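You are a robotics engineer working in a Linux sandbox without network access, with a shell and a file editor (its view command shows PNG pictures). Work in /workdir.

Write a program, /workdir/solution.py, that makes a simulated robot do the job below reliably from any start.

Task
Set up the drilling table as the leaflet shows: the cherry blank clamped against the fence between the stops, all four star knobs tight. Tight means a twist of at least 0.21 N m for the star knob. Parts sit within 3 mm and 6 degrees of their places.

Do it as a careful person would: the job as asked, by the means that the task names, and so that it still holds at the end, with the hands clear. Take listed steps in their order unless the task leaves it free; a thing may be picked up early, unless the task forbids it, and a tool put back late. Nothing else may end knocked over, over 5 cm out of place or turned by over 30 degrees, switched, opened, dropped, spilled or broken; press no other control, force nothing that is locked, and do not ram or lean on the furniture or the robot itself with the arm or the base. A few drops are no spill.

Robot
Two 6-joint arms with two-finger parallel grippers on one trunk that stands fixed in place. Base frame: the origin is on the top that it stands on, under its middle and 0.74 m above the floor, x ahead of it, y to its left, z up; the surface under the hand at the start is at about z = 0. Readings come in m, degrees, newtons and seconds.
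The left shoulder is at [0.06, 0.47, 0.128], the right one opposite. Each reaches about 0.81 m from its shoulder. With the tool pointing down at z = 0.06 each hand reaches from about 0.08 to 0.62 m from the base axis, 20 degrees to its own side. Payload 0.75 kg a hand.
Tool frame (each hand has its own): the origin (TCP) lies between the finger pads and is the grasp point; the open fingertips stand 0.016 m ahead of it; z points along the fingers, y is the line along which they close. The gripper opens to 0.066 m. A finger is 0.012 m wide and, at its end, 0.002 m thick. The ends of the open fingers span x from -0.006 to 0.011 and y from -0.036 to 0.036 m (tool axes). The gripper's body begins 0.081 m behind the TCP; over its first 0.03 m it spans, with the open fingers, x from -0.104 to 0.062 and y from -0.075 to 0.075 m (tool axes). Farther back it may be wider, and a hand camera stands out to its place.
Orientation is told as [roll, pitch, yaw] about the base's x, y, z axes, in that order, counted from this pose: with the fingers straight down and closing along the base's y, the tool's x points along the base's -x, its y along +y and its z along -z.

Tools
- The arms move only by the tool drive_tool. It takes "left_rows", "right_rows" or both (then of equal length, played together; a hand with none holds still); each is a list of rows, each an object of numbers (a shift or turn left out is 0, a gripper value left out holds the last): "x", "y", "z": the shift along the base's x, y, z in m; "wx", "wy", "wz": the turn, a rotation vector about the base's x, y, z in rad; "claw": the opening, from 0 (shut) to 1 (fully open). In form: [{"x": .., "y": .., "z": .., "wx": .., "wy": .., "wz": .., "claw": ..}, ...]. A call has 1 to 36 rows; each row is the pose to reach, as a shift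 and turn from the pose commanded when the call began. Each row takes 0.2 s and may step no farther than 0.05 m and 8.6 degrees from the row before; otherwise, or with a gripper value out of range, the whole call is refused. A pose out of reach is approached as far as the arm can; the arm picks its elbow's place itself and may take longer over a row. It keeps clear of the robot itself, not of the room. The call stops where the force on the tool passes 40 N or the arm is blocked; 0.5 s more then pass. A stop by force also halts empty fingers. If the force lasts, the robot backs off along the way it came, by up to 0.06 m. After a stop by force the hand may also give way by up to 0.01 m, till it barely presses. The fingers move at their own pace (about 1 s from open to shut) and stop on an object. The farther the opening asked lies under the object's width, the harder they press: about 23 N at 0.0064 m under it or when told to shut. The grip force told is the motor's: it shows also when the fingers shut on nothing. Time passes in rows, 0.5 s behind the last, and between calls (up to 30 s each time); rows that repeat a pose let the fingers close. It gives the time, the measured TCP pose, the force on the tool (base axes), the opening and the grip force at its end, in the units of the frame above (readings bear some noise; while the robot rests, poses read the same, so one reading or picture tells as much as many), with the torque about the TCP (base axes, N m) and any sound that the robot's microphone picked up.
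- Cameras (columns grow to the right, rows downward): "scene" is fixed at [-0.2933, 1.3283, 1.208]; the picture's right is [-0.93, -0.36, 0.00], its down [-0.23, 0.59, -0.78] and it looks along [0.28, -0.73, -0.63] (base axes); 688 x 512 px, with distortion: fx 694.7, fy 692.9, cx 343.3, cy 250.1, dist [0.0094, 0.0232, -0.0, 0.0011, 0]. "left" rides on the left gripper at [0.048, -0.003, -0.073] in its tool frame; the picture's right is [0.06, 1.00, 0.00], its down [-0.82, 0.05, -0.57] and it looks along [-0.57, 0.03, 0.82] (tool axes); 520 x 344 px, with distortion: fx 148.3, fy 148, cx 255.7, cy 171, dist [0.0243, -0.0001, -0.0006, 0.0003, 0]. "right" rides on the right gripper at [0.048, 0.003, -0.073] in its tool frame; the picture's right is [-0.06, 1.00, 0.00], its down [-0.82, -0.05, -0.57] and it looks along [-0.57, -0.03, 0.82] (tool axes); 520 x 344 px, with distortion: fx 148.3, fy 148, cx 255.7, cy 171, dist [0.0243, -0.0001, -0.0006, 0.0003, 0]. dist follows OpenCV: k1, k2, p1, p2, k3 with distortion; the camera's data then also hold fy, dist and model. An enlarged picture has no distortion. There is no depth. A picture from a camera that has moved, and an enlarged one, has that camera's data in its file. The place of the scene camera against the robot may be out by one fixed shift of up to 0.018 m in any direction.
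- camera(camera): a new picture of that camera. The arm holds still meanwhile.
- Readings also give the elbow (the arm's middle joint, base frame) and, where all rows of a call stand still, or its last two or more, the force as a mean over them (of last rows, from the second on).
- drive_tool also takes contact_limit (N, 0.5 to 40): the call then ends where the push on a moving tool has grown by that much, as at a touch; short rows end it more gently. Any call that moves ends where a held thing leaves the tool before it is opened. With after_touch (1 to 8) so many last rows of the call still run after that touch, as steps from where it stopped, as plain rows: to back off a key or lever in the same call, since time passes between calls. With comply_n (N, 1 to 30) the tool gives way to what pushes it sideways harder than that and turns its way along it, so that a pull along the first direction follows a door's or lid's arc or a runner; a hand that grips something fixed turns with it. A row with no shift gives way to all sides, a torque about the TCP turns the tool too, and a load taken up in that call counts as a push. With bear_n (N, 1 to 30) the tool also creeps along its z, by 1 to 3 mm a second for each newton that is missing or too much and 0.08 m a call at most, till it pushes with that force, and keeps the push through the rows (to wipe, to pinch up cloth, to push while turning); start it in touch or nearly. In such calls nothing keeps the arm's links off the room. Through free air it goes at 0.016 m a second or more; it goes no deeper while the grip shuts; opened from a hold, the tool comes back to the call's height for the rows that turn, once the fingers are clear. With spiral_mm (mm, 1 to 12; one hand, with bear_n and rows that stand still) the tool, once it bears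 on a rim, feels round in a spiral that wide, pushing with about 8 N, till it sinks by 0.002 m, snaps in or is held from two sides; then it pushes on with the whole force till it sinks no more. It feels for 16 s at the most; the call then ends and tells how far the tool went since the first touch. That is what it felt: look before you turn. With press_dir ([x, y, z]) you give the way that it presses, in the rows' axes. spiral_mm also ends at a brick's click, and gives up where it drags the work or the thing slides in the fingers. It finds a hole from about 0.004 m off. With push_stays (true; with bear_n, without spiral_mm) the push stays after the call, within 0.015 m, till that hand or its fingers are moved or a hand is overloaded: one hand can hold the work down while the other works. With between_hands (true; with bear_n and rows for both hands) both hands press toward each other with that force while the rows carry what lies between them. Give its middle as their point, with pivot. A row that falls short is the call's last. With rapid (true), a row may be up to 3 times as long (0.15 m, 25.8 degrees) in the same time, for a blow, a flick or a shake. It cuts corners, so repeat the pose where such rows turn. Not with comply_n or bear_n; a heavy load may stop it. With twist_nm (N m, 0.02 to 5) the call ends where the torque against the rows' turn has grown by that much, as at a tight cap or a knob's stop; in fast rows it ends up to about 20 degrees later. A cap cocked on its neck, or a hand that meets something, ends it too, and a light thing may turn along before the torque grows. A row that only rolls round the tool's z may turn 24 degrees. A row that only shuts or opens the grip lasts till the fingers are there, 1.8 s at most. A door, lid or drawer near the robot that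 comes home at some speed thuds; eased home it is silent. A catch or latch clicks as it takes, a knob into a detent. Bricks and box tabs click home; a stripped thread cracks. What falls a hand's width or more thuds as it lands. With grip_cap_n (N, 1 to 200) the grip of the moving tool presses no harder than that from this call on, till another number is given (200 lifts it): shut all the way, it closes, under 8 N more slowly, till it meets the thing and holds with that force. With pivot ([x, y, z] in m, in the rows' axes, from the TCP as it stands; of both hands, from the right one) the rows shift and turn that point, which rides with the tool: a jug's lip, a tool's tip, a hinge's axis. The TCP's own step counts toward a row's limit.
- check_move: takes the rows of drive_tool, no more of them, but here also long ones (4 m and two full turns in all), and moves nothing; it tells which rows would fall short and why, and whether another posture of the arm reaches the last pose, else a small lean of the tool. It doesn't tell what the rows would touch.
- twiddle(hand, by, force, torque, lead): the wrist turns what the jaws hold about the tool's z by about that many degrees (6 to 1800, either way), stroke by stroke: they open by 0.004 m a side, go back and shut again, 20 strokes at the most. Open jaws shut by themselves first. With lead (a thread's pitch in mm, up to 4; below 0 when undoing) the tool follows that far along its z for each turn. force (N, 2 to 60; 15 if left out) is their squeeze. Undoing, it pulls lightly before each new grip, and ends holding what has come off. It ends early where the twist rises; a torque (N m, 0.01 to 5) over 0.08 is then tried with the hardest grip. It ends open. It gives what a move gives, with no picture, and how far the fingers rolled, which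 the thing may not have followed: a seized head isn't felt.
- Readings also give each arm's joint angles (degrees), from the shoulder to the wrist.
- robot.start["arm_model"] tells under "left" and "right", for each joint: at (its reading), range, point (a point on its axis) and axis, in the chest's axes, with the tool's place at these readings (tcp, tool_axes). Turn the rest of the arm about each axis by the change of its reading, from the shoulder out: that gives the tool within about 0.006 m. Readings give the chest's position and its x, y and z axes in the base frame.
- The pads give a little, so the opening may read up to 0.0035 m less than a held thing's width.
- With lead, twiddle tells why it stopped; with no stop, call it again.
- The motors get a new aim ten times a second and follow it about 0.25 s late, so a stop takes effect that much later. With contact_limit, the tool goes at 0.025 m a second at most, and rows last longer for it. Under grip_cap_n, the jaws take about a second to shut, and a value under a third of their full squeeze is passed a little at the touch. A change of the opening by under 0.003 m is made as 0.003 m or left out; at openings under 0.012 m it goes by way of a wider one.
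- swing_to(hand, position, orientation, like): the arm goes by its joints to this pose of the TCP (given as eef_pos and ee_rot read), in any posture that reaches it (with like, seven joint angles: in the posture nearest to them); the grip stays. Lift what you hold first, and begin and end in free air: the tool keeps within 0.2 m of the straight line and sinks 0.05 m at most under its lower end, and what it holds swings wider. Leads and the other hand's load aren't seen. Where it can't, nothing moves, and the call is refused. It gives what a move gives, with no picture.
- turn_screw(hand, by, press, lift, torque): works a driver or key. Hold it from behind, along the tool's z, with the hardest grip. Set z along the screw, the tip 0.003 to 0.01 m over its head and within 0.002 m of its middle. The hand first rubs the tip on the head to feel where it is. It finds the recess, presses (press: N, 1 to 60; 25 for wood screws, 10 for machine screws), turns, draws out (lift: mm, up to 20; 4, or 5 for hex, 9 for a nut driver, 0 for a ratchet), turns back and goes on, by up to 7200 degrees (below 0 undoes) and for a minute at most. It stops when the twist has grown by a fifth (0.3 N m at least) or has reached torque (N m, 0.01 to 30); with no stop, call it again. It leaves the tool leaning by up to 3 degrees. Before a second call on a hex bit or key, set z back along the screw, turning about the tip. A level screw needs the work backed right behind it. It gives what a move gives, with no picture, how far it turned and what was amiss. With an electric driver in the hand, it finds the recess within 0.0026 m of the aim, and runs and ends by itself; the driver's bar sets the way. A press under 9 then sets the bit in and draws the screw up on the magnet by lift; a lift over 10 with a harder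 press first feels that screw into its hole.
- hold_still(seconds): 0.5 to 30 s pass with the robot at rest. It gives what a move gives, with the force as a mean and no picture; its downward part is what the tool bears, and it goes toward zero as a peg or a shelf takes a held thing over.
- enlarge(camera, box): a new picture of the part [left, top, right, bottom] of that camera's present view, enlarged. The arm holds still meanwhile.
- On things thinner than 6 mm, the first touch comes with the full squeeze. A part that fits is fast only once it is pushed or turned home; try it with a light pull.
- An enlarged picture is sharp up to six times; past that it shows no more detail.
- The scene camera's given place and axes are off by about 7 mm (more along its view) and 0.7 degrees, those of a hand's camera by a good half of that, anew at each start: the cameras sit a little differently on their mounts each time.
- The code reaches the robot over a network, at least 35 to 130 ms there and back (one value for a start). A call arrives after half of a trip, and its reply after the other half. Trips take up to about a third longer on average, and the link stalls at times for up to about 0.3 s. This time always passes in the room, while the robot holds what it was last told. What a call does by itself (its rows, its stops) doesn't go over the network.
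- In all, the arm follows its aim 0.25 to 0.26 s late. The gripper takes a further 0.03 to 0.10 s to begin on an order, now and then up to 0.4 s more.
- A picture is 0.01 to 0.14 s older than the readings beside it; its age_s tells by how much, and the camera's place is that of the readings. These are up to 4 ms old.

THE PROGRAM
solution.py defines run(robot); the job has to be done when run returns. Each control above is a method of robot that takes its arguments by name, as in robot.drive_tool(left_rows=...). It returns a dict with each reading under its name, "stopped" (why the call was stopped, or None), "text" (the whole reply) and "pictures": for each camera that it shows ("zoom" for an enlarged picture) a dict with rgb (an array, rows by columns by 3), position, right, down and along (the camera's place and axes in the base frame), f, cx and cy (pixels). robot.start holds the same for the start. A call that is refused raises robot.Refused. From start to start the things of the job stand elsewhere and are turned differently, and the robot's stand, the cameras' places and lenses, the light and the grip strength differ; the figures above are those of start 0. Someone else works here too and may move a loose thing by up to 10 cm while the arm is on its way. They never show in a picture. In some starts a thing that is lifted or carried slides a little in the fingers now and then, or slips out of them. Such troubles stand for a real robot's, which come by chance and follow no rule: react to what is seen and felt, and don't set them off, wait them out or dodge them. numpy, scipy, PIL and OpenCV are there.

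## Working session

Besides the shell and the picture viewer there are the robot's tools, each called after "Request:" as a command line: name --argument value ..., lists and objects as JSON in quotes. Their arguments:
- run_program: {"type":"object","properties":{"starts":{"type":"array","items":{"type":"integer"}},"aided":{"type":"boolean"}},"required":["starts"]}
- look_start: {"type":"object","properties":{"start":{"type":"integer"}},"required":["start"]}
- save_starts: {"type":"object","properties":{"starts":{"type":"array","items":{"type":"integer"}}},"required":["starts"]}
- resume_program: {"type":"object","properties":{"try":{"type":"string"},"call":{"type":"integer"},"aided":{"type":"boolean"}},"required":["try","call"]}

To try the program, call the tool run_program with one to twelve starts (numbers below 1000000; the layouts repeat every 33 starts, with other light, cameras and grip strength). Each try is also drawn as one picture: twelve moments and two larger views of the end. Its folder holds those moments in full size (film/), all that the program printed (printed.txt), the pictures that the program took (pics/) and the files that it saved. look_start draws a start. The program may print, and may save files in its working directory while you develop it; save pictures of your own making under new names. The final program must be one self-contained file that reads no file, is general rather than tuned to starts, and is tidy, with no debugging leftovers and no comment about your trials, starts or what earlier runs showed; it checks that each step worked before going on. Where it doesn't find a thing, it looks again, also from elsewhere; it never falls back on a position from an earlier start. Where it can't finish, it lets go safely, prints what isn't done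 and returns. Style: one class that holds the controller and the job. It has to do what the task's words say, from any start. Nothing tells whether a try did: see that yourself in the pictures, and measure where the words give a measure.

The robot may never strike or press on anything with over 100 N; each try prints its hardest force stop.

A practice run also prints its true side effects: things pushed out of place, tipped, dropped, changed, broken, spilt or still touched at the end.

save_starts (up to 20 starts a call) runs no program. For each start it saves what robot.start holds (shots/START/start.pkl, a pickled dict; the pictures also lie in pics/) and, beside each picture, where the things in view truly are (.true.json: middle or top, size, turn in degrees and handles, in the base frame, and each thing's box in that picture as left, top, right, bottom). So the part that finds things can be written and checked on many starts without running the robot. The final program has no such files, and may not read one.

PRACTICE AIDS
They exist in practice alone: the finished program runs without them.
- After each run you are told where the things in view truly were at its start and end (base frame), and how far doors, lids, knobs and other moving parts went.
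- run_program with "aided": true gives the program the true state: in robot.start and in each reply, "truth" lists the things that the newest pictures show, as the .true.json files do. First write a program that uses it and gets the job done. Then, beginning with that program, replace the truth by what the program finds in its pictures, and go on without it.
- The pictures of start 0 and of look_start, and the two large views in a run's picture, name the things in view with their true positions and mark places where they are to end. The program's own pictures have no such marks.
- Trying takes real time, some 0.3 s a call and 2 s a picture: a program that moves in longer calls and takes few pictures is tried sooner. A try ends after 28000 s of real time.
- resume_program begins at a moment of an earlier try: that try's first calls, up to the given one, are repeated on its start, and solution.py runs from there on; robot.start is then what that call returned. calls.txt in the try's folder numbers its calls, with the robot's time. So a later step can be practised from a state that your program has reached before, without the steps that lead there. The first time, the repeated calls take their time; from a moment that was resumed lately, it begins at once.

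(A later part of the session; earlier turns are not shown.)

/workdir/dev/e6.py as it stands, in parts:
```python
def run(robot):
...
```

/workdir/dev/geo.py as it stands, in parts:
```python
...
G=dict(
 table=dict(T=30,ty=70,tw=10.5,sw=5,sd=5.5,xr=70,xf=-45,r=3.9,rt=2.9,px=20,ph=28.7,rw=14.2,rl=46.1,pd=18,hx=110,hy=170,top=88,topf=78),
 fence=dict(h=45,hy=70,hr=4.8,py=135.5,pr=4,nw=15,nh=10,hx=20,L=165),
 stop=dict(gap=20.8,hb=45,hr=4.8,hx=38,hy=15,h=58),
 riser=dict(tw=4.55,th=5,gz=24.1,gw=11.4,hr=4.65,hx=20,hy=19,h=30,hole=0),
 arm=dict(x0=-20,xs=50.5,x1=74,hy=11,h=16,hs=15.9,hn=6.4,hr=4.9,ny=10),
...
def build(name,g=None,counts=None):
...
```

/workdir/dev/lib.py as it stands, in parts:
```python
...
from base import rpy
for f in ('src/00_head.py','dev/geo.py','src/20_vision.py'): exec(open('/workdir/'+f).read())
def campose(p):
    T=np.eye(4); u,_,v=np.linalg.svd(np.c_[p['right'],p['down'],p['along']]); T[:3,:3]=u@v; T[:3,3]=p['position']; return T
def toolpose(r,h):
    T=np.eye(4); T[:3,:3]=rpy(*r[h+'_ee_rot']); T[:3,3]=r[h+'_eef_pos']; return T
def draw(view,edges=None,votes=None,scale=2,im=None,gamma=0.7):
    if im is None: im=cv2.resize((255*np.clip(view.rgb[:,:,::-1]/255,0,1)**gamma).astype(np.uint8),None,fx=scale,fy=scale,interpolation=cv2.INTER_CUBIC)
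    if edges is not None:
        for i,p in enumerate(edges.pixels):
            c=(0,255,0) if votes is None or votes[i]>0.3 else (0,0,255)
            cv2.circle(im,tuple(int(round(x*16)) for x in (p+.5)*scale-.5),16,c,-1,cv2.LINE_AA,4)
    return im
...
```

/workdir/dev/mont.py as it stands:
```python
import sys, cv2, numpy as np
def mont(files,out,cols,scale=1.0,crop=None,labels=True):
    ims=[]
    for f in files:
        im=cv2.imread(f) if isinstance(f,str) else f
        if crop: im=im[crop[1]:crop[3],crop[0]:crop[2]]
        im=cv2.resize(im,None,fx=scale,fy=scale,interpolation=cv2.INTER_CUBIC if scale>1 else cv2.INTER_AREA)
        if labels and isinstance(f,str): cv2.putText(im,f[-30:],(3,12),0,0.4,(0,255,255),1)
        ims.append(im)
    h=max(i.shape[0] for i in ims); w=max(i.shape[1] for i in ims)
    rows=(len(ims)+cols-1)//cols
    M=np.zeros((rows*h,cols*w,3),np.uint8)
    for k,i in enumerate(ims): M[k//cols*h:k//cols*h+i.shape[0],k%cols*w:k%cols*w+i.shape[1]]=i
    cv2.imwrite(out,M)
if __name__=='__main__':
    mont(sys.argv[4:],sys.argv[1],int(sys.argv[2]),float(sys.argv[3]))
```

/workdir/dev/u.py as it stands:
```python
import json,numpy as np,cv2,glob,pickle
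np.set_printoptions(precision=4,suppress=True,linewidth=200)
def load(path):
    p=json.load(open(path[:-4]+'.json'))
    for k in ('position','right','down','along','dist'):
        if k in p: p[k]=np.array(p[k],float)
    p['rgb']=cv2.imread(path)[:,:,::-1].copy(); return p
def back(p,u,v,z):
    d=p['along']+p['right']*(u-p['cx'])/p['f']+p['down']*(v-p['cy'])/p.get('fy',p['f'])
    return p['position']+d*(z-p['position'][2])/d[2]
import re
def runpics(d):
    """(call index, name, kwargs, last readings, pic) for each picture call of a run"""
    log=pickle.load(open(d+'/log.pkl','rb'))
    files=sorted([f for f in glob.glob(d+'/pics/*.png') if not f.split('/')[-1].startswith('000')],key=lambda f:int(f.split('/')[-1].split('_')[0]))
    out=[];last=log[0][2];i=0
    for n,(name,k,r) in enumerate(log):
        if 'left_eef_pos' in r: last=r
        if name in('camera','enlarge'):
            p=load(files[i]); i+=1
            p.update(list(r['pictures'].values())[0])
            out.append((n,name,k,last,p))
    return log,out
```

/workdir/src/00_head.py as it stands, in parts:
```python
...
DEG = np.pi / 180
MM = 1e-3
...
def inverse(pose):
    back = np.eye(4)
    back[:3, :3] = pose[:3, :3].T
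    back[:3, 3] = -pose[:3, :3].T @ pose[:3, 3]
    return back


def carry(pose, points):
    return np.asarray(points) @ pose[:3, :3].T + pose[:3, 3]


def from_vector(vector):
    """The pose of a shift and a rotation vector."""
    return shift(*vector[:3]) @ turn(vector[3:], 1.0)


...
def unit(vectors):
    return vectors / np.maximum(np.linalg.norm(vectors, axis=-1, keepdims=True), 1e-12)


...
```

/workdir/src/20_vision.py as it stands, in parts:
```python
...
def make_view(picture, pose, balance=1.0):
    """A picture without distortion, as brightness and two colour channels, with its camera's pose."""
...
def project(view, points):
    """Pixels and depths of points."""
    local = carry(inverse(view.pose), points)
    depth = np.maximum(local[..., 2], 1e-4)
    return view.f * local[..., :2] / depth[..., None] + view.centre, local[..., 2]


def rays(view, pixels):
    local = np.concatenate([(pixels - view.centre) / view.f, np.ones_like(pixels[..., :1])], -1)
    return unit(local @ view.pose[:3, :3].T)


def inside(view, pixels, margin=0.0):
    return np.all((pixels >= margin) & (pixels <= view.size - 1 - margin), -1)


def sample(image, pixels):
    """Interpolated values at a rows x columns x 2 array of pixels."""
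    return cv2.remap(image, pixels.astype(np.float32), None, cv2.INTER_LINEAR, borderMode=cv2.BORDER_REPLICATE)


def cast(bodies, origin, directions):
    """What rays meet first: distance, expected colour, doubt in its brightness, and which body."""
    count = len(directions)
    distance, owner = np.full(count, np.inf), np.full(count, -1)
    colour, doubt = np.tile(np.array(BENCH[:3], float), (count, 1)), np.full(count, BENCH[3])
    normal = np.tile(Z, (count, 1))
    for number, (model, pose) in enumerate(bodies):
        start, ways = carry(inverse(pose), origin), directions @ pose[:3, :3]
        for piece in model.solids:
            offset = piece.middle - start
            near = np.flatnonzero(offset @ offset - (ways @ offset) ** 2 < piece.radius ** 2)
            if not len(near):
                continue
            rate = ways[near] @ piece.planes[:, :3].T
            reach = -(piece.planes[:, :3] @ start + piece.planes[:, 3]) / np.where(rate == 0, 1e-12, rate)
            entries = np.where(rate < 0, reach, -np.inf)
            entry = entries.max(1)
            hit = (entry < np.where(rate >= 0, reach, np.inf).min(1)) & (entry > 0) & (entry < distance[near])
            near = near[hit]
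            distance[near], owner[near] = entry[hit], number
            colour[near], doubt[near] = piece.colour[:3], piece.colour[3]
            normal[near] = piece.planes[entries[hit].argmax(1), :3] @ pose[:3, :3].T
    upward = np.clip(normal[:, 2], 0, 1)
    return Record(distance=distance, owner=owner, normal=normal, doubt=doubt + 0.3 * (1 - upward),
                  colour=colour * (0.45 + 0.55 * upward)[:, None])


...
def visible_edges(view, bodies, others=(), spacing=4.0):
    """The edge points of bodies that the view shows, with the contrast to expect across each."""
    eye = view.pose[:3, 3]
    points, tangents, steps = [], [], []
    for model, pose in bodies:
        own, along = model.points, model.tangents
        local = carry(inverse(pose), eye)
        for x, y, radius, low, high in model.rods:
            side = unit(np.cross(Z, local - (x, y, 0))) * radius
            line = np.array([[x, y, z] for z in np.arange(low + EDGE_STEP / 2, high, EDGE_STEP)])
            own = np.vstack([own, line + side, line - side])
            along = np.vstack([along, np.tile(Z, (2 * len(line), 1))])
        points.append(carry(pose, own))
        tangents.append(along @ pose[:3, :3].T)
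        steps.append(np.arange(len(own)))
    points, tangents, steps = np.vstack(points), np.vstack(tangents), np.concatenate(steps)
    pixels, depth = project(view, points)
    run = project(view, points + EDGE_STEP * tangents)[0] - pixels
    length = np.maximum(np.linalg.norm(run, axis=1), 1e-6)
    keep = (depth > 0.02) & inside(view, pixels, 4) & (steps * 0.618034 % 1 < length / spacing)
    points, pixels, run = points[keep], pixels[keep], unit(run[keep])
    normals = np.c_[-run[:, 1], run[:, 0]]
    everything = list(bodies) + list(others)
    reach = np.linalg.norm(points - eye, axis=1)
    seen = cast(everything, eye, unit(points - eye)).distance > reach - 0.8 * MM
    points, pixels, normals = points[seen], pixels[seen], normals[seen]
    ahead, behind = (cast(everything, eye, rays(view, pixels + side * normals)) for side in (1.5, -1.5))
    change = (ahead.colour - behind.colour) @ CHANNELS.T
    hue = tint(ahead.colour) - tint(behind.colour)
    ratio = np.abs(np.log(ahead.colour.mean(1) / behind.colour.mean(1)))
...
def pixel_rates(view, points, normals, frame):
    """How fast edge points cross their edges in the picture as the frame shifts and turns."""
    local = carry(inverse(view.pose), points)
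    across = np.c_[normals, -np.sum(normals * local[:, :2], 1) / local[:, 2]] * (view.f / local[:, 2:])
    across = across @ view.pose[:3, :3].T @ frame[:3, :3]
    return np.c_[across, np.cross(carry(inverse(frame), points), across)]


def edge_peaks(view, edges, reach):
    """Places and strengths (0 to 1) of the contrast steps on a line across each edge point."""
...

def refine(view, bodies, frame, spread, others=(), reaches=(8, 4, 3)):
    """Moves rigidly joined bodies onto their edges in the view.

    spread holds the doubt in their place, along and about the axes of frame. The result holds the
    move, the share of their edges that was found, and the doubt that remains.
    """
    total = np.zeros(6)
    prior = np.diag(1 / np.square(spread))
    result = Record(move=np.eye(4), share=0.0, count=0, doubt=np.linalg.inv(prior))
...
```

```bash
cd /workdir/dev; cat > f1.py <<'EOF'
from lib import *
from mont import mont
CAM={(0,'left'):[5.1,1.6,-4.6,-.3,-.1,0],(0,'right'):[3.6,-1.8,-4.3,-.2,-.1,0],(7,'left'):[-4.3,.5,5.6,-.2,-.2,0],(7,'right'):[-1.8,-4.5,4.4,.1,0,0],(9,'left'):[-2.5,-5.3,3.9,-.1,-.3,0],(9,'right'):[-4.7,1.6,4.1,.1,0,0]}
obs=[]
for s in (0,7,9):
    log,P=runpics(f'/workdir/runs/008_start{s}')
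    for n,name,k,r,p in P:
        if name!='enlarge': continue
        h=k['camera']; F=toolpose(r,h); c=np.array(CAM[s,h])*([MM]*3+[DEG]*3)
        obs.append(Record(s=s,h=h,w=r[h+'_grip_width'],pic=p,view=make_view(p,from_vector(c)@inverse(F)@campose(p))))
if __name__=='__main__':
    ims=[]
    for o in obs:
        if o.w<0.01 or not(o.w>0.06 or o.w<0.035): continue
        G['finger'].update(w=o.w*500,ax=6.7,bx=-2.1,az=16.4,bz=15.5,cx=-22.3,dx=19.3,ex=19.3); M=build('finger')
        v=o.view; e=Record(pixels=project(v,M.points)[0]); ims.append(draw(v,e,None,1,gamma=0.5))
    mont(ims[:12],'../v/m1.png',3)
EOF
python3 f1.py
```

```text
(no output)
```

View /workdir/v/m1.png

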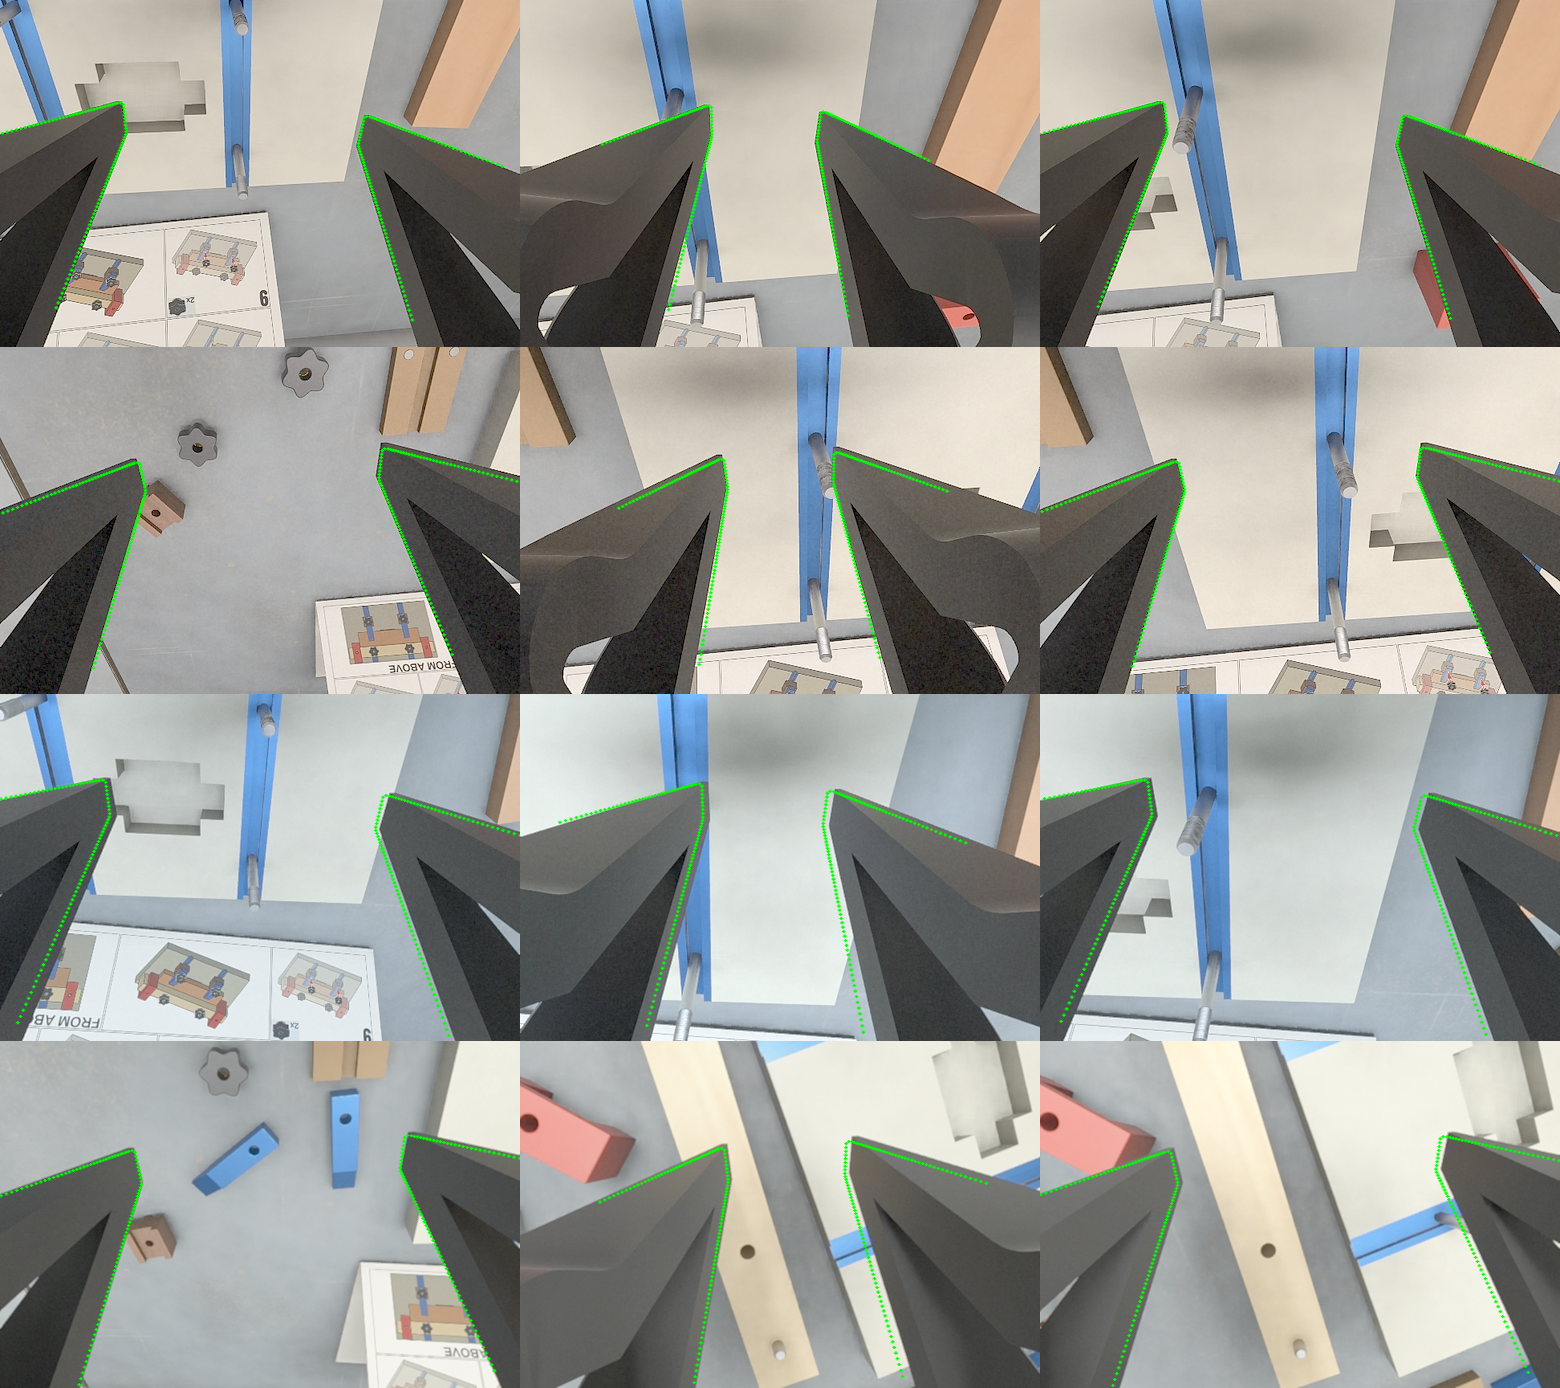

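```bash
cd /workdir/dev; cat > f2.py <<'EOF'
from lib import *
from f1 import obs,CAM
from mont import mont
from scipy.optimize import least_squares
obs=[o for o in obs if o.w>0.02]
keys=sorted({(o.s,o.h) for o in obs})
names='ax az ay bx bz cx cy ex ey dw'.split(); g0=np.array([6.7,16.4,1.2,-2.1,15.5,-22.3,4.8,19.3,20.5,0])
def segs(g,w):
    ax,az,ay,bx,bz,cx,cy,ex,ey,dw=g; L=[]
    for s in(-1,1):
        f=lambda x,y,z:np.array([x,s*(w*500+dw+y),z])*MM
        A,A2,B,C,E=f(ax,0,az),f(ax,ay,az),f(bx,0,bz),f(cx,cy,-52),f(ex,ey,-36)
        L+=[A+np.linspace(.15,.85,10)[:,None]*(B-A),B+np.linspace(.03,.7,30)[:,None]*(C-B),A2+np.linspace(.04,.7,30)[:,None]*(E-A2)]
    return L
def pix(x,o):
    k=keys.index((o.s,o.h)); T=from_vector(x[10+6*k:16+6*k]*([MM]*3+[DEG]*3))
    return [project(o.view,carry(T,P))[0] for P in segs(x[:10],o.w)]
x=np.r_[g0,np.zeros(36)]; sig=np.r_[[2]*10,np.tile([1,1,1,.3,.3,.3],6)]
for reach in (14,8,4,3):
    for o in obs:
        L=pix(x,o); N=np.vstack([np.tile(unit((P[-1]-P[0])[::-1]*(1,-1)),(len(P),1)) for P in L]); P=np.vstack(L)
        e=Record(pixels=P,normals=N,contrast=np.tile(X,(len(P),1)),signed=np.zeros(len(P),bool))
        off=np.arange(-reach-2,reach+3.); prof=sample(o.view.image[:,:,0],P[:,None]+off[:,None]*N[:,None]); sl=np.abs(gaussian_filter1d(prof,1,axis=1,order=1))
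        i=sl[:,1:-1].argmax(1)+1; r=np.arange(len(i)); a,b,c=sl[r,i-1],sl[r,i],sl[r,i+1]
        o.N=N; o.Q=P+N*(off[i]+np.clip(.5*(a-c)/np.minimum(a-2*b+c,-1e-6),-1,1))[:,None]; o.ok=(b>4)&inside(o.view,P,5)
    res=lambda x:np.r_[np.concatenate([(np.sum((np.vstack(pix(x,o))-o.Q)*o.N,1))[o.ok] for o in obs]),3*(x-np.r_[g0,np.zeros(36)])/sig]
    r=least_squares(res,x,loss='soft_l1',f_scale=0.7); x=r.x
    print(dict(zip(names,x[:10].round(2).tolist())),np.median(np.abs(r.fun)))
print(x[10:].reshape(6,6).round(2))
ims=[draw(o.view,Record(pixels=np.vstack(pix(x,o))[::2]),None,1,gamma=0.5) for o in obs[2::3]]
mont(ims[:9],'../v/m1.png',3)
EOF
python3 f2.py
```

```text
{'ax': 7.71, 'az': 16.06, 'ay': 2.11, 'bx': -2.16, 'bz': 16.06, 'cx': -26.24, 'cy': 6.61, 'ex': 18.29, 'ey': 24.48, 'dw': -0.06} 0.46315594239471647
{'ax': 7.7, 'az': 16.03, 'ay': 2.15, 'bx': -2.19, 'bz': 16.05, 'cx': -26.33, 'cy': 6.63, 'ex': 18.2, 'ey': 24.64, 'dw': -0.04} 0.4465290832735914
{'ax': 7.72, 'az': 16.07, 'ay': 2.06, 'bx': -2.2, 'bz': 16.09, 'cx': -26.35, 'cy': 6.63, 'ex': 18.13, 'ey': 24.8, 'dw': -0.02} 0.42304189585300317
{'ax': 7.73, 'az': 16.06, 'ay': 2.06, 'bx': -2.2, 'bz': 16.09, 'cx': -26.34, 'cy': 6.62, 'ex': 18.1, 'ey': 24.86, 'dw': -0.02} 0.41128697084301924
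[[-0.79 -0.13  0.18  0.04  0.03 -0.03]
 [ 0.28 -0.37  0.49  0.03 -0.13 -0.37]
 [-0.33  1.49 -0.02  0.27  0.02  0.03]
 [ 0.22  1.14 -0.25  0.06 -0.04 -0.03]
 [-0.5  -0.36 -0.01 -0.13  0.05 -0.49]
 [ 0.18  0.51 -0.04  0.05  0.03 -0.58]]
```

```bash
cd /workdir; cp src/20_vision.py dev/old_vision.py; cp src/00_head.py dev/old_head.py; sed -i "s#('src/00_head.py','dev/geo.py','src/20_vision.py')#('dev/old_head.py','dev/geo.py','dev/old_vision.py')#" dev/lib.py
cat > src/00_head.py <<'EOF'
"""Sets up the drilling table: insert, fence, knobs, stops, blank, risers, hold-down arms, knobs.

Every part is found, and every fit is aimed, by matching the edges of a small model of it to
the pictures of the hand cameras. The table serves as the target on which the arms calibrate
themselves. Poses are 4 x 4 matrices; lengths are in metres, except in the models' drawings.
"""
from types import SimpleNamespace as Record

import cv2
import numpy as np
from scipy.linalg import block_diag
from scipy.ndimage import gaussian_filter1d
from scipy.spatial import ConvexHull
from scipy.spatial.transform import Rotation

X, Y, Z = np.eye(3)
DEG = np.pi / 180
MM = 1e-3
DOWN = np.diag([-1.0, 1.0, -1.0, 1.0])      # the tool with its fingers straight down


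# ---------------------------------------------------------------- poses

def shift(x=0.0, y=0.0, z=0.0):
    pose = np.eye(4)
    pose[:3, 3] = x, y, z
    return pose


def turn(axis, angle, about=(0.0, 0.0, 0.0)):
    pose = np.eye(4)
    pose[:3, :3] = cv2.Rodrigues(np.asarray(axis, float) * angle)[0]
    pose[:3, 3] = about - pose[:3, :3] @ about
    return pose


def flat(x, y, yaw=0.0, z=0.0):
    return shift(x, y, z) @ turn(Z, yaw)


def tool_pose(place, yaw, tilt=0.0):
    """The tool with its camera facing along yaw and its fingers tilted that way."""
    return shift(*place) @ turn(Z, yaw) @ turn(Y, -tilt) @ DOWN


def inverse(pose):
    back = np.eye(4)
    back[:3, :3] = pose[:3, :3].T
    back[:3, 3] = -pose[:3, :3].T @ pose[:3, 3]
    return back


def carry(pose, points):
    return np.asarray(points) @ pose[:3, :3].T + pose[:3, 3]


def from_vector(vector):
    """The pose of a shift and a rotation vector."""
    return shift(*vector[:3]) @ turn(vector[3:], 1.0)


def to_vector(pose):
    return gap(np.eye(4), pose)


def gap(start, goal):
    """Shift and rotation vector, in base axes, that lead from one pose to another."""
    return np.concatenate([goal[:3, 3] - start[:3, 3], cv2.Rodrigues(goal[:3, :3] @ start[:3, :3].T)[0].ravel()])


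def moved(pose, step):
    """The pose after a shift and a turn about its own origin, both in base axes."""
    result = turn(step[3:], 1.0) @ pose
    result[:3, 3] = pose[:3, 3] + step[:3]
    return result


def raised(pose, height):
    return shift(z=height) @ pose


def heading(pose):
    return np.arctan2(pose[1, 0] - pose[0, 1], pose[0, 0] + pose[1, 1])


def lean(pose):
    return np.arccos(np.clip(pose[2, 2], -1, 1))


def wrap(angle, period=2 * np.pi):
    return (angle + period / 2) % period - period / 2


def unit(vectors):
    return vectors / np.maximum(np.linalg.norm(vectors, axis=-1, keepdims=True), 1e-12)


def norm(vector):
    return float(np.linalg.norm(vector))


def doubt_of(shifts, turns):
    """The covariance of a pose from its spread in millimetres and in degrees."""
    return np.diag(np.square(np.r_[np.broadcast_to(shifts, 3) * MM, np.broadcast_to(turns, 3) * DEG]))
EOF
cat > src/10_models.py <<'EOF'


# ---------------------------------------------------------------- models, drawn in millimetres

EDGE_STEP = 1.0 * MM
# Red, green, blue, and how far the brightness may be off (as a logarithm).
BENCH, BLACK, HOLE, MASK = (112, 112, 112, 0.45), (28, 28, 28, 0.4), (14, 10, 8, 0.3), (20, 20, 20, 9.0)
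BEIGE, POCKET, BLUE = (200, 192, 165, 0.1), (160, 153, 130, 0.1), (35, 90, 175, 0.7)
MAPLE, CHERRY, WALNUT = (235, 195, 140, 0.1), (195, 125, 75, 0.15), (128, 80, 58, 0.15)
FIBRE, RED, GREY = (145, 108, 68, 0.15), (190, 55, 42, 0.15), (70, 70, 72, 0.6)
STEEL, BRASS = (140, 140, 140, 0.8), (95, 75, 30, 0.7)

TOP, TRACK, REAR, FRONT, PIN = 30, 70, 70, -45, 135.5     # table top, tracks, studs, fence pins
REAR_TIP, FRONT_TIP = 88.2, 78.4                          # tips of the studs


def solid(corners, colour):
    corners = np.asarray(corners, float) * MM
    middle = (corners.min(0) + corners.max(0)) / 2
    return Record(planes=np.unique(ConvexHull(corners).equations.round(9), axis=0), corners=corners,
                  middle=middle, radius=np.linalg.norm(corners - middle, axis=1).max(), colour=colour)


def both(half, middle=0.0):
    return middle - half, middle + half


def box(xs, ys, zs, colour):
    return solid([(x, y, z) for x in xs for y in ys for z in zs], colour)


def circle(x, y, z, radius, count=24):
    angles = np.arange(count) * 2 * np.pi / count
    return np.c_[x + radius * np.cos(angles), y + radius * np.sin(angles), np.full(count, z)]


def rod(x, y, radius, zs, colour):
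    return solid(np.vstack([circle(x, y, z, radius, 12) for z in zs]), colour)


def loop(corners):
    corners = np.asarray(corners, float)
    return list(zip(corners, np.roll(corners, -1, 0)))


def mirrored(half):
    return list(half) + [(-a, b) for a, b in half[::-1]]


def extruded(profile, axis, ends):
    """The edges of a profile that is drawn out along an axis."""
    first, last = (np.insert(np.asarray(profile, float), axis, end, 1) for end in ends)
    return loop(first) + loop(last) + list(zip(first, last))


def make_model(solids, lines=(), rods=(), holes=(), **traits):
    """Convex solids and points along their edges; rods and the mouths of holes stand upright."""
    lines, solids = list(lines), list(solids)
    for x, y, radius, low, high in rods:
        solids.append(solid(np.vstack([circle(x, y, low, radius, 12), circle(x, y, high - 1.2, radius, 12),
                                       circle(x, y, high, radius - 0.9, 12)]), STEEL))
    for x, y, z, radius in holes:
        solids.append(rod(x, y, radius, (z - 1, z + 0.02), HOLE))
        lines += loop(circle(x, y, z, radius))
    points, tangents = [np.empty((0, 3))], [np.empty((0, 3))]
    for start, end in np.array(lines, float) * MM:
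        count = max(1, round(norm(end - start) / EDGE_STEP))
        points.append(start + ((np.arange(count) + 0.5) / count)[:, None] * (end - start))
        tangents.append(np.tile(unit(end - start), (count, 1)))
    corners = np.vstack([piece.corners for piece in solids])
    middle = (corners.min(0) + corners.max(0)) / 2
    return Record(solids=solids, points=np.vstack(points), tangents=np.vstack(tangents), rods=np.array(rods) * MM,
                  corners=corners, middle=middle, radius=np.linalg.norm(corners - middle, axis=1).max(), **traits)


def table_model():
    xs, pocket, recess, inner, floor = both(110), both(28.7, 20), both(14.2, 20), TRACK - 10.5, TOP - 18
    half = [(28.7, 28.7), (14.2, 28.7), (14.2, 46.1)]
    cross = [(20 + x, y) for x, y in mirrored(half) + [(-x, -y) for x, y in mirrored(half)]]
    solids = [box(xs, both(170), (0, floor), POCKET), box((xs[0], pocket[0]), both(inner), (0, TOP), BEIGE),
              box((pocket[1], xs[1]), both(inner), (0, TOP), BEIGE)]
    lines = loop([(x, y, TOP) for x, y in mirrored([(109.8, -170), (109.8, 170)])])
    lines += loop([(x, y, TOP) for x, y in cross]) + loop([(x, y, floor) for x, y in cross])
    rods = []
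    for side in (-1, 1):
        y, notch = side * TRACK, (side * 28.7, side * 46.1)
        solids += [box(xs, (side * (TRACK + 10.5), side * 170), (0, TOP), BEIGE),
                   box(pocket, (notch[1], side * inner), (0, TOP), BEIGE),
                   box((pocket[0], recess[0]), notch, (0, TOP), BEIGE), box((recess[1], pocket[1]), notch, (0, TOP), BEIGE),
                   box(xs, both(10.5, y), (0, TOP - 5.7), BEIGE), box(xs, both(10.5, y), (TOP - 5.7, TOP - 5.5), BLUE)]
        for edge in (-1, 1):
            solids.append(box(xs, (y + edge * 5, y + edge * 10.5), (TOP - 5.5, TOP), BLUE))
            lines.append([(x, y + edge * 10.5, TOP) for x in xs])
        for x, tip in ((REAR, REAR_TIP), (FRONT, FRONT_TIP)):
            rods.append((x, y, 3.9, TOP - 5.5, tip))
            lines += loop(circle(x, y, tip, 3.0, 16))
    return make_model(solids, lines, rods, name="drilling table", symmetry=1, colour=BLUE, top=TOP,
                      patches=[(xs, both(10.5, side * TRACK)) for side in (-1, 1)])


def block_model(name, half_x, half_y, height, colour, **traits):
    return make_model([box(both(half_x), both(half_y), (0, height), colour)],
                      extruded(mirrored([(half_x, -half_y), (half_x, half_y)]), 2, (0, height)),
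                      name=name, colour=colour, top=height, patches=[(both(half_x), both(half_y))], **traits)


def fence_model():
    xs = both(20)
    solids = [box(xs, both(165), (10, 45), MAPLE)] + [box(xs, (side * 15, side * 165), (0, 10), MAPLE) for side in (-1, 1)]
    return make_model(solids, extruded(mirrored([(15, 10), (15, 0), (165, 0), (165, 45)]), 0, xs),
                      rods=[(0, y, 3.9, 45, 57) for y in both(PIN)], holes=[(0, y, 45, 4.8) for y in both(TRACK)],
                      name="maple fence", symmetry=2, colour=MAPLE, top=45, patches=[(xs, both(165))],
                      grips=[(90, 40, 0, 22)])


def stop_model():
    ys = both(15)
    solids = [box(both(38), ys, (45, 58), RED)] + [box((side * 20.8, side * 38), ys, (0, 45), RED) for side in (-1, 1)]
    return make_model(solids, extruded(mirrored([(20.8, 45), (20.8, 0), (38, 0), (38, 58)]), 1, ys),
                      holes=[(0, 0, 58, 4.8)], name="stop block", symmetry=2, colour=RED, top=58,
                      patches=[(both(38), ys)], grips=[(0, 30, 0, 48)])


def riser_model():
    xs = both(20)
    solids = [box(xs, both(19), (5, 24), WALNUT), box(xs, both(4.55), (0, 5), WALNUT)]
    solids += [box(xs, (side * 11.4, side * 19), (24, 30), WALNUT) for side in (-1, 1)]
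    profile = mirrored([(4.55, 0), (4.55, 5), (19, 5), (19, 30), (11.4, 30), (11.4, 24)])
    return make_model(solids, extruded(profile, 0, xs), holes=[(0, 0, 24, 4.65)], name="walnut riser", symmetry=2,
                      colour=WALNUT, top=30, patches=[(xs, both(19))], grips=[(0, 38, 0, 11), (90, 40, 0, 11)])


def clamp_model():
    body, nose = [(-20, 0), (50.3, 0), (50.3, 16), (-20, 16)], [(50.3, 0), (74, 0), (74, 6.3), (50.3, 15.8)]
    solids = [solid([(x, y, z) for x, z in profile for y in both(half)], BLUE) for profile, half in ((body, 11), (nose, 10.3))]
    return make_model(solids, extruded(body, 1, both(11)) + extruded(nose, 1, both(10.3)), holes=[(0, 0, 16, 5.0)],
                      name="hold-down arm", symmetry=1, colour=BLUE, top=16, patches=[((-20, 74), both(11))],
                      grips=[(0, 22, 33, 4), (180, 22, 33, 4)])


def knob_model():
    star = circle(0, 0, 0, 1, 36)[:, :2] * np.tile([19, 17.8, 15.35, 14.35, 15.35, 17.8], 6)[:, None]
    lobes = [solid([(x, y, z) for x, y in [(0, 0), *np.roll(star, 3 - 6 * lobe, 0)[:7]] for z in (9.2, 21.2)], GREY)
             for lobe in range(6)]
    lines = loop([(x, y, 21.2) for x, y in star]) + loop([(x, y, 9.2) for x, y in star])
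    return make_model(lobes + [rod(0, 0, 10.3, (0, 9.2), BRASS)], lines, holes=[(0, 0, 21.2, 4.6)], name="star knob",
                      symmetry=6, colour=GREY, top=21.2, grips=[(0, 33, 0, 9)])


def finger_model(opening, margin=0.0):
    """Both fingers in the tool's frame; with a margin, as a mask that also covers their roots."""
    solids, lines = [], []
    for side in (-1, 1):
        def place(x, y, z):
            return np.array([x, side * (opening / MM / 2 + y), z])
        near, near_out, far = place(7.7, 0, 16.1), place(7.7, 2.1, 16.1), place(-2.2, 0, 16.1)
        back, shoulder = place(-26.3, 6.6, -52), place(18.1, 24.9, -36)
        corners = [near, near_out, far, place(-2.2, 2.1, 16.1), back, place(-26.3, 24.9, -52), shoulder, place(18.1, 5, -36)]
        if margin:
            root = [place(x, y, z) for x, z in ((18, -31), (28, -42), (28, -60), (-27, -52), (0, -80), (-27, -80)) for y in (4, 36)]
            solids += [solid([corner + way * margin for corner in piece for way in (X, -X, Y, -Y, Z)], MASK)
                       for piece in (corners, root)]
        else:
            solids.append(solid(corners, BLACK))
            lines += [(near, far), (far, far + 0.7 * (back - far)), (near_out, near_out + 0.6 * (shoulder - near_out))]
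    return make_model(solids, lines)


# A grip is the fingers' heading, the width between them, and their tips' x and z on the part.
TABLE, FENCE, STOP, RISER = table_model(), fence_model(), stop_model(), riser_model()
CLAMP, KNOB = clamp_model(), knob_model()
INSERT = block_model("backer insert", 27.9, 27.9, 17.8, FIBRE, symmetry=4, grips=[(0, 56, 0, 5)])
BLANK = block_model("cherry blank", 27.4, 119.5, 19, CHERRY, symmetry=2, grips=[(90, 55, 0, 5)])
KIT = ((FENCE, 1), (BLANK, 1), (STOP, 2), (CLAMP, 2), (INSERT, 1), (RISER, 2), (KNOB, 4))
EOF
python3 - <<'EOF'
s=open('/workdir/dev/old_vision.py').read()
a=s.index('def refine('); 
s=s[:a]
s=s.replace("""        start, ways = carry(inverse(pose), origin), directions @ pose[:3, :3]
        for piece in model.solids:
""","""        start, ways = carry(inverse(pose), origin), directions @ pose[:3, :3]
        offset = model.middle - start
        if not np.any(offset @ offset - (ways @ offset) ** 2 < model.radius ** 2):
            continue
        for piece in model.solids:
""")
s=s.replace("np.arange(low + EDGE_STEP / 2, high, EDGE_STEP)","np.arange(low + EDGE_STEP / 2, high - 2 * MM, EDGE_STEP)")
s=s.replace("""    points, pixels, run = points[keep], pixels[keep], unit(run[keep])
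""","""    points, pixels, run = points[keep], pixels[keep], unit(run[keep])
""")
s+='''def refine(views, bodies, frame, doubt, others=(), start=np.eye(4), reaches=(8, 4, 3)):
    """Moves rigidly joined bodies onto their edges in the views.

    doubt is the covariance of their place, along and about the axes of frame. The result holds the
    move, the share of their edges that was found, and the doubt that remains.
    """
    total, prior = to_vector(inverse(frame) @ start @ frame), np.linalg.inv(doubt)
    result = Record(move=start, share=0.0, count=0, doubt=doubt)
    for reach in reaches:
        found = []
        for view in views:
            edges = visible_edges(view, [(model, result.move @ pose) for model, pose in bodies], others)
            if len(edges.points) >= 8:
                found.append((pixel_rates(view, edges.points, edges.normals, result.move @ frame),
                              *edge_peaks(view, edges, reach)))
        if not found:
            return Record(move=start, share=0.0, count=0, doubt=doubt)
        rates, places, strengths = map(np.concatenate, zip(*found))
        rows, step = np.arange(len(places)), np.zeros(6)
        noise = 0.5 ** 2 * max(len(rows) / 25, 1)
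        for width in np.geomspace(reach / 1.5, 0.8, 8):
            votes = strengths * np.exp(-0.5 * ((places - (rates @ step)[:, None]) / width) ** 2)
            best = votes.argmax(1)
            weights = votes[rows, best] / noise
            information = rates.T @ (weights[:, None] * rates) + prior
            step = np.linalg.solve(information, rates.T @ (weights * places[rows, best]) - prior @ total)
        total = to_vector(from_vector(total) @ from_vector(step))
        result = Record(move=frame @ from_vector(total) @ inverse(frame), share=float(votes[rows, best].mean()),
                        count=len(rows), doubt=np.linalg.inv(information))
    return result


def edge_scores(view, edges, pixels, blur):
    """How well the edges, drawn at each of many sets of pixels, lie on contrast in the view."""
    if blur not in view.slopes:
        smooth = cv2.GaussianBlur(view.image, (0, 0), blur)
        view.slopes[blur] = [cv2.Sobel(smooth, cv2.CV_32F, *way, scale=blur / 8) for way in ((1, 0), (0, 1))]
    across, down = (np.einsum("hnc,nc->hn", sample(slope, pixels), edges.contrast) for slope in view.slopes[blur])
    slope = across * edges.normals[:, 0] + down * edges.normals[:, 1]
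    stray = np.abs(across * edges.normals[:, 1] - down * edges.normals[:, 0])
    slope = np.maximum(np.where(edges.signed, slope, np.abs(slope)) - stray, 0)
    return np.mean(inside(view, pixels) * slope ** 2 / (slope ** 2 + 4.0 ** 2), 1)


def search(view, bodies, frame, doubt, others=(), keep=3):
    """The best few of many trial moves, drawn from the doubt and then from around the best."""
    edges = visible_edges(view, bodies, others)
    if len(edges.points) < 12:
        return []
    chosen = slice(None, None, len(edges.points) // 140 + 1)
    edges = Record(**{name: value[chosen] for name, value in vars(edges).items()})
    local = carry(inverse(frame), edges.points)
    spread = np.random.default_rng(0).standard_normal((1500, 6)) @ np.linalg.cholesky(doubt).T
    steps = 1.2 * spread
    for blur, narrowing in ((4.0, 0.35), (2.0, 0.0)):
        points = local @ Rotation.from_rotvec(steps[:, 3:]).as_matrix().transpose(0, 2, 1) + steps[:, None, :3]
        pixels = project(view, carry(frame, points))[0]
        scores, found = edge_scores(view, edges, pixels, blur), []
        while len(found) < (2 * keep if narrowing else keep) and (not found or scores.max() > 0):
            found.append(scores.argmax())
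            scores[np.linalg.norm(pixels - pixels[found[-1]], axis=2).mean(1) < 1.5 * blur] = 0
        steps = np.resize(steps[found], spread.shape) + narrowing * spread
    return [frame @ from_vector(step) @ inverse(frame) for step in steps[:len(found)]]


def match(views, bodies, frame, doubt, others=(), enough=0.8):
    """The best fit of the bodies within the doubt; the first view is the widest."""
    fit = refine(views[:1], bodies, frame, doubt, others)
    if fit.share < enough:
        fits = [refine(views[:1], bodies, frame, doubt, others, start, (5, 3))
                for start in search(views[0], bodies, frame, doubt, others)]
        fit = max([fit] + fits, key=lambda other: other.share * min(other.count, max(fit.count, 30)))
    return refine(views, bodies, frame, doubt, others, fit.move) if len(views) > 1 else fit
'''
open('/workdir/src/20_vision.py','w').write(s)
EOF
cat > src/30_arm.py <<'EOF'


# ---------------------------------------------------------------- the arms

MOVING = [0, 1, 3, 4, 5, 6]     # the third of the seven listed joints is fixed
HAND_LENGTH, LONGEST = 0.2, 0.599
FULL_OPENING = 0.066
PAD = np.array([2.7, 0.0, 16.0]) * MM     # the middle of the fingertips, in the tool's frame


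def read_pose(readings, hand):
    pose = shift(*readings[hand + "_eef_pos"])
    pose[:3, :3] = Rotation.from_euler("xyz", readings[hand + "_ee_rot"], degrees=True).as_matrix()
    return pose @ DOWN


def camera_pose(picture):
    pose = shift(*picture["position"])
    pose[:3, :3] = Rotation.from_matrix(np.c_[picture["right"], picture["down"], picture["along"]]).as_matrix()
    return pose


def make_arm(start, hand):
    """An arm's geometry and state.

    errors holds the offsets of its joints, of its camera and of its base, which calibration finds;
    slack is how far each joint's command lies ahead of the joint.
    """
    model, chest = start["arm_model"][hand], np.array(start["chest position"])
    tool = shift(*(model["tcp"] + chest))
    tool[:3, :3] = Rotation.from_matrix(np.transpose(model["tool_axes"])).as_matrix()
    points, zero = np.array(model["point"])[MOVING] + chest, np.radians(model["at"])[MOVING]
    doubt = block_diag(doubt_of(1.5 * DEG / MM, (4, 3, 2)), doubt_of(0.5, 0.3), doubt_of((25, 25, 4), (0.5, 0.5, 4)))
    return Record(name=hand, side=np.sign(points[1, 1]), shoulder=points[1], points=points, zero=zero, tool=tool,
                  axes=unit(np.array(model["axis"])[MOVING]), limits=np.radians(model["range"])[MOVING],
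                  mount=inverse(read_pose(start, hand)) @ camera_pose(start["pictures"][hand]),
                  errors=np.zeros(18), doubt=doubt, trim=np.zeros(6), balance=np.ones(3),
                  joints=zero, slack=np.zeros(6), opening=FULL_OPENING, held=None, grip=None)


def forward(arm, joints):
    """The tool's pose as it reads at these joint angles, and its rates of shift and turn with each."""
    pose, axes, points = np.eye(4), [], []
    for axis, point, angle in zip(arm.axes, arm.points, joints - arm.zero):
        axes.append(pose[:3, :3] @ axis)
        points.append(carry(pose, point))
        pose = pose @ turn(axis, angle, point)
    pose = pose @ arm.tool
    return pose, np.hstack([np.cross(axes, pose[:3, 3] - points), axes]).T


def backward(arm, pose, joints=None):
    """The joint angles at which the tool reads this pose, or None."""
    wrist = carry(pose, -HAND_LENGTH * Z) - arm.shoulder
    if joints is None:
        joints, now = arm.zero.copy(), arm.points[4] - arm.shoulder
        joints[0] += arm.axes[0, 2] * wrap(np.arctan2(wrist[1], wrist[0]) - np.arctan2(now[1], now[0]))
        joints[5] += np.sign(arm.axes[5, 2]) * heading(pose @ inverse(forward(arm, joints)[0]))
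        joints[5] = wrap(joints[5])
    for _ in range(20):
        reached, rates = forward(arm, joints)
        miss = gap(reached, pose)
        if norm(miss) < 3e-5:
            return joints
        step = np.linalg.solve(rates.T @ rates + 1e-7 * np.eye(6), rates.T @ miss)
        joints = joints + step / max(1.0, np.abs(step).max() / 0.5)
        joints[2] = max(joints[2], 13 * DEG)
    return None


def true_pose(arm, joints):
    """Where the tool truly is at these joint angles, as far as calibration knows."""
    return moved(from_vector(arm.errors[12:]) @ forward(arm, joints + arm.errors[:6])[0], arm.trim)


def joints_for(arm, pose, near=None):
    """The joint angles that truly put the tool at this pose, or None."""
    pose = inverse(from_vector(arm.errors[12:])) @ moved(pose, -arm.trim)
    if norm(carry(pose, -HAND_LENGTH * Z) - arm.shoulder) > LONGEST + 5 * MM:
        return None
    joints = backward(arm, pose, None if near is None else near + arm.errors[:6])
    return None if joints is None else joints - arm.errors[:6]


def error_rates(arm):
    """How the tool's pose, as its camera sees it, changes with the arm's errors (in the tool's axes)."""
    pose, rates = forward(arm, arm.joints + arm.errors[:6])
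    lever = np.block([[np.eye(3), np.cross(np.eye(3), pose[:3, 3]).T], [np.zeros((3, 3)), np.eye(3)]])
    axes = block_diag(pose[:3, :3].T, pose[:3, :3].T)
    return np.hstack([axes @ rates, np.eye(6), axes @ lever])


def play(arm, joints):
    """The middle and the half width of the slack within which friction holds each joint."""
    axis = arm.axes[1]
    elbow = carry(turn(axis, joints[1] - arm.zero[1], arm.shoulder), arm.points[2])
    wrist = carry(turn(axis, joints[1] - arm.zero[1], arm.shoulder) @ turn(axis, joints[2] - arm.zero[2], arm.points[2]),
                  arm.points[4])
    sag = (2.3 * (wrist - arm.shoulder) + 1.5 * (elbow - arm.shoulder)) @ np.cross(axis, Z)
    return (np.array([0, -sag, -0.38, 0, 0, 0]) * DEG,
            np.array([0.2, 0.45 + 0.52 * abs(sag), 0.48, 0.25, 0.3, 0.25]) * DEG)
EOF
cat > dev/new.py <<'EOF'
import sys,glob; sys.path.insert(0,'/workdir/dev')
from u import *
from mont import mont
import time
for f in sorted(glob.glob('/workdir/src/*.py')): exec(compile(open(f).read(),f,'exec'))
def draw(view,bodies=(),others=(),scale=1,gamma=0.7,im=None,text=None):
    if im is None: im=cv2.resize((255*np.clip(view.rgb[:,:,::-1]/255,0,1)**gamma).astype(np.uint8),None,fx=scale,fy=scale,interpolation=cv2.INTER_CUBIC)
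    if bodies:
        e=visible_edges(view,bodies,others)
        if len(e.points):
            pl,st=edge_peaks(view,e,3); v=(st*np.exp(-.5*(pl/.8)**2)).max(1)
            for p,x in zip(e.pixels,v): cv2.circle(im,tuple(int(round(a*16)) for a in (p+.5)*scale-.5),14,(0,255,0) if x>.3 else (0,0,255),-1,cv2.LINE_AA,4)
    if text: cv2.putText(im,text,(3,14),0,0.5,(0,255,255),1)
    return im
EOF
cat > dev/t1.py <<'EOF'
from new import *
ims=[];E=[]
for s in range(33):
    st=pickle.load(open(f'../shots/{s}/start.pkl','rb'))
    for h in('left','right'):
        arm=make_arm(st,h); v=make_view(st['pictures'][h],arm.mount); M=finger_model(st[h+'_grip_width'])
        t=time.time(); f=match([v],[(M,np.eye(4))],np.eye(4),doubt_of(4,0.3),enough=2); t=time.time()-t
        E.append(np.r_[to_vector(inverse(f.move))/([MM]*3+[DEG]*3),f.share,t])
        if s in(0,7,9): print(s,h,E[-1].round(2))
        if s<2:
            v.pose=inverse(f.move)@v.pose; px=np.stack(np.meshgrid(np.arange(v.size[0]),np.arange(v.size[1])),-1).astype(float)
            m=cast([(finger_model(.066,1.5),np.eye(4))],v.pose[:3,3],rays(v,px).reshape(-1,3)).owner.reshape(px.shape[:2])>=0
            im=draw(v,[(M,np.eye(4))],gamma=.5); im[m,2]=np.minimum(im[m,2].astype(int)+60,255); ims.append(im)
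        q=backward(arm,tool_pose((.4,.1*arm.side,.15),.5)); 
E=np.array(E); print(E.mean(0).round(2),E.std(0).round(2),E.min(0).round(2),E.max(0).round(2)); print(q/DEG,[x/DEG for x in play(arm,q)])
mont(ims,'../v/m1.png',2,1.3)
EOF
cd dev; python3 t1.py
```

```text
0 left [ 5.76  1.89 -4.95 -0.28 -0.05  0.05  0.96  0.07]
0 right [ 3.3  -1.34 -4.33 -0.22 -0.05  0.33  0.98  0.07]
7 left [-3.92 -0.79  5.33 -0.19 -0.06  0.12  0.97  0.07]
7 right [-1.63 -4.79  5.    0.1   0.01  0.08  0.98  0.07]
9 left [-2.18 -4.89  4.25 -0.19 -0.1   0.3   0.98  0.07]
9 right [-5.78  1.73  4.38 -0.12  0.05  0.41  0.98  0.07]
[-1.45  0.63 -0.24 -0.05 -0.01  0.02  0.96  0.07] [3.96 2.8  3.97 0.16 0.08 0.26 0.02 0.  ] [-12.94  -7.18  -9.93  -0.68  -0.19  -0.53   0.85   0.06] [6.65 6.44 9.16 0.25 0.2  0.98 0.99 0.08]
[47.4214 30.2757 61.1216  0.0136 88.6448 18.7327] [array([ 0.    , -1.4601, -0.38  ,  0.    ,  0.    ,  0.    ]), array([0.2   , 1.2093, 0.48  , 0.25  , 0.3   , 0.25  ])]
```

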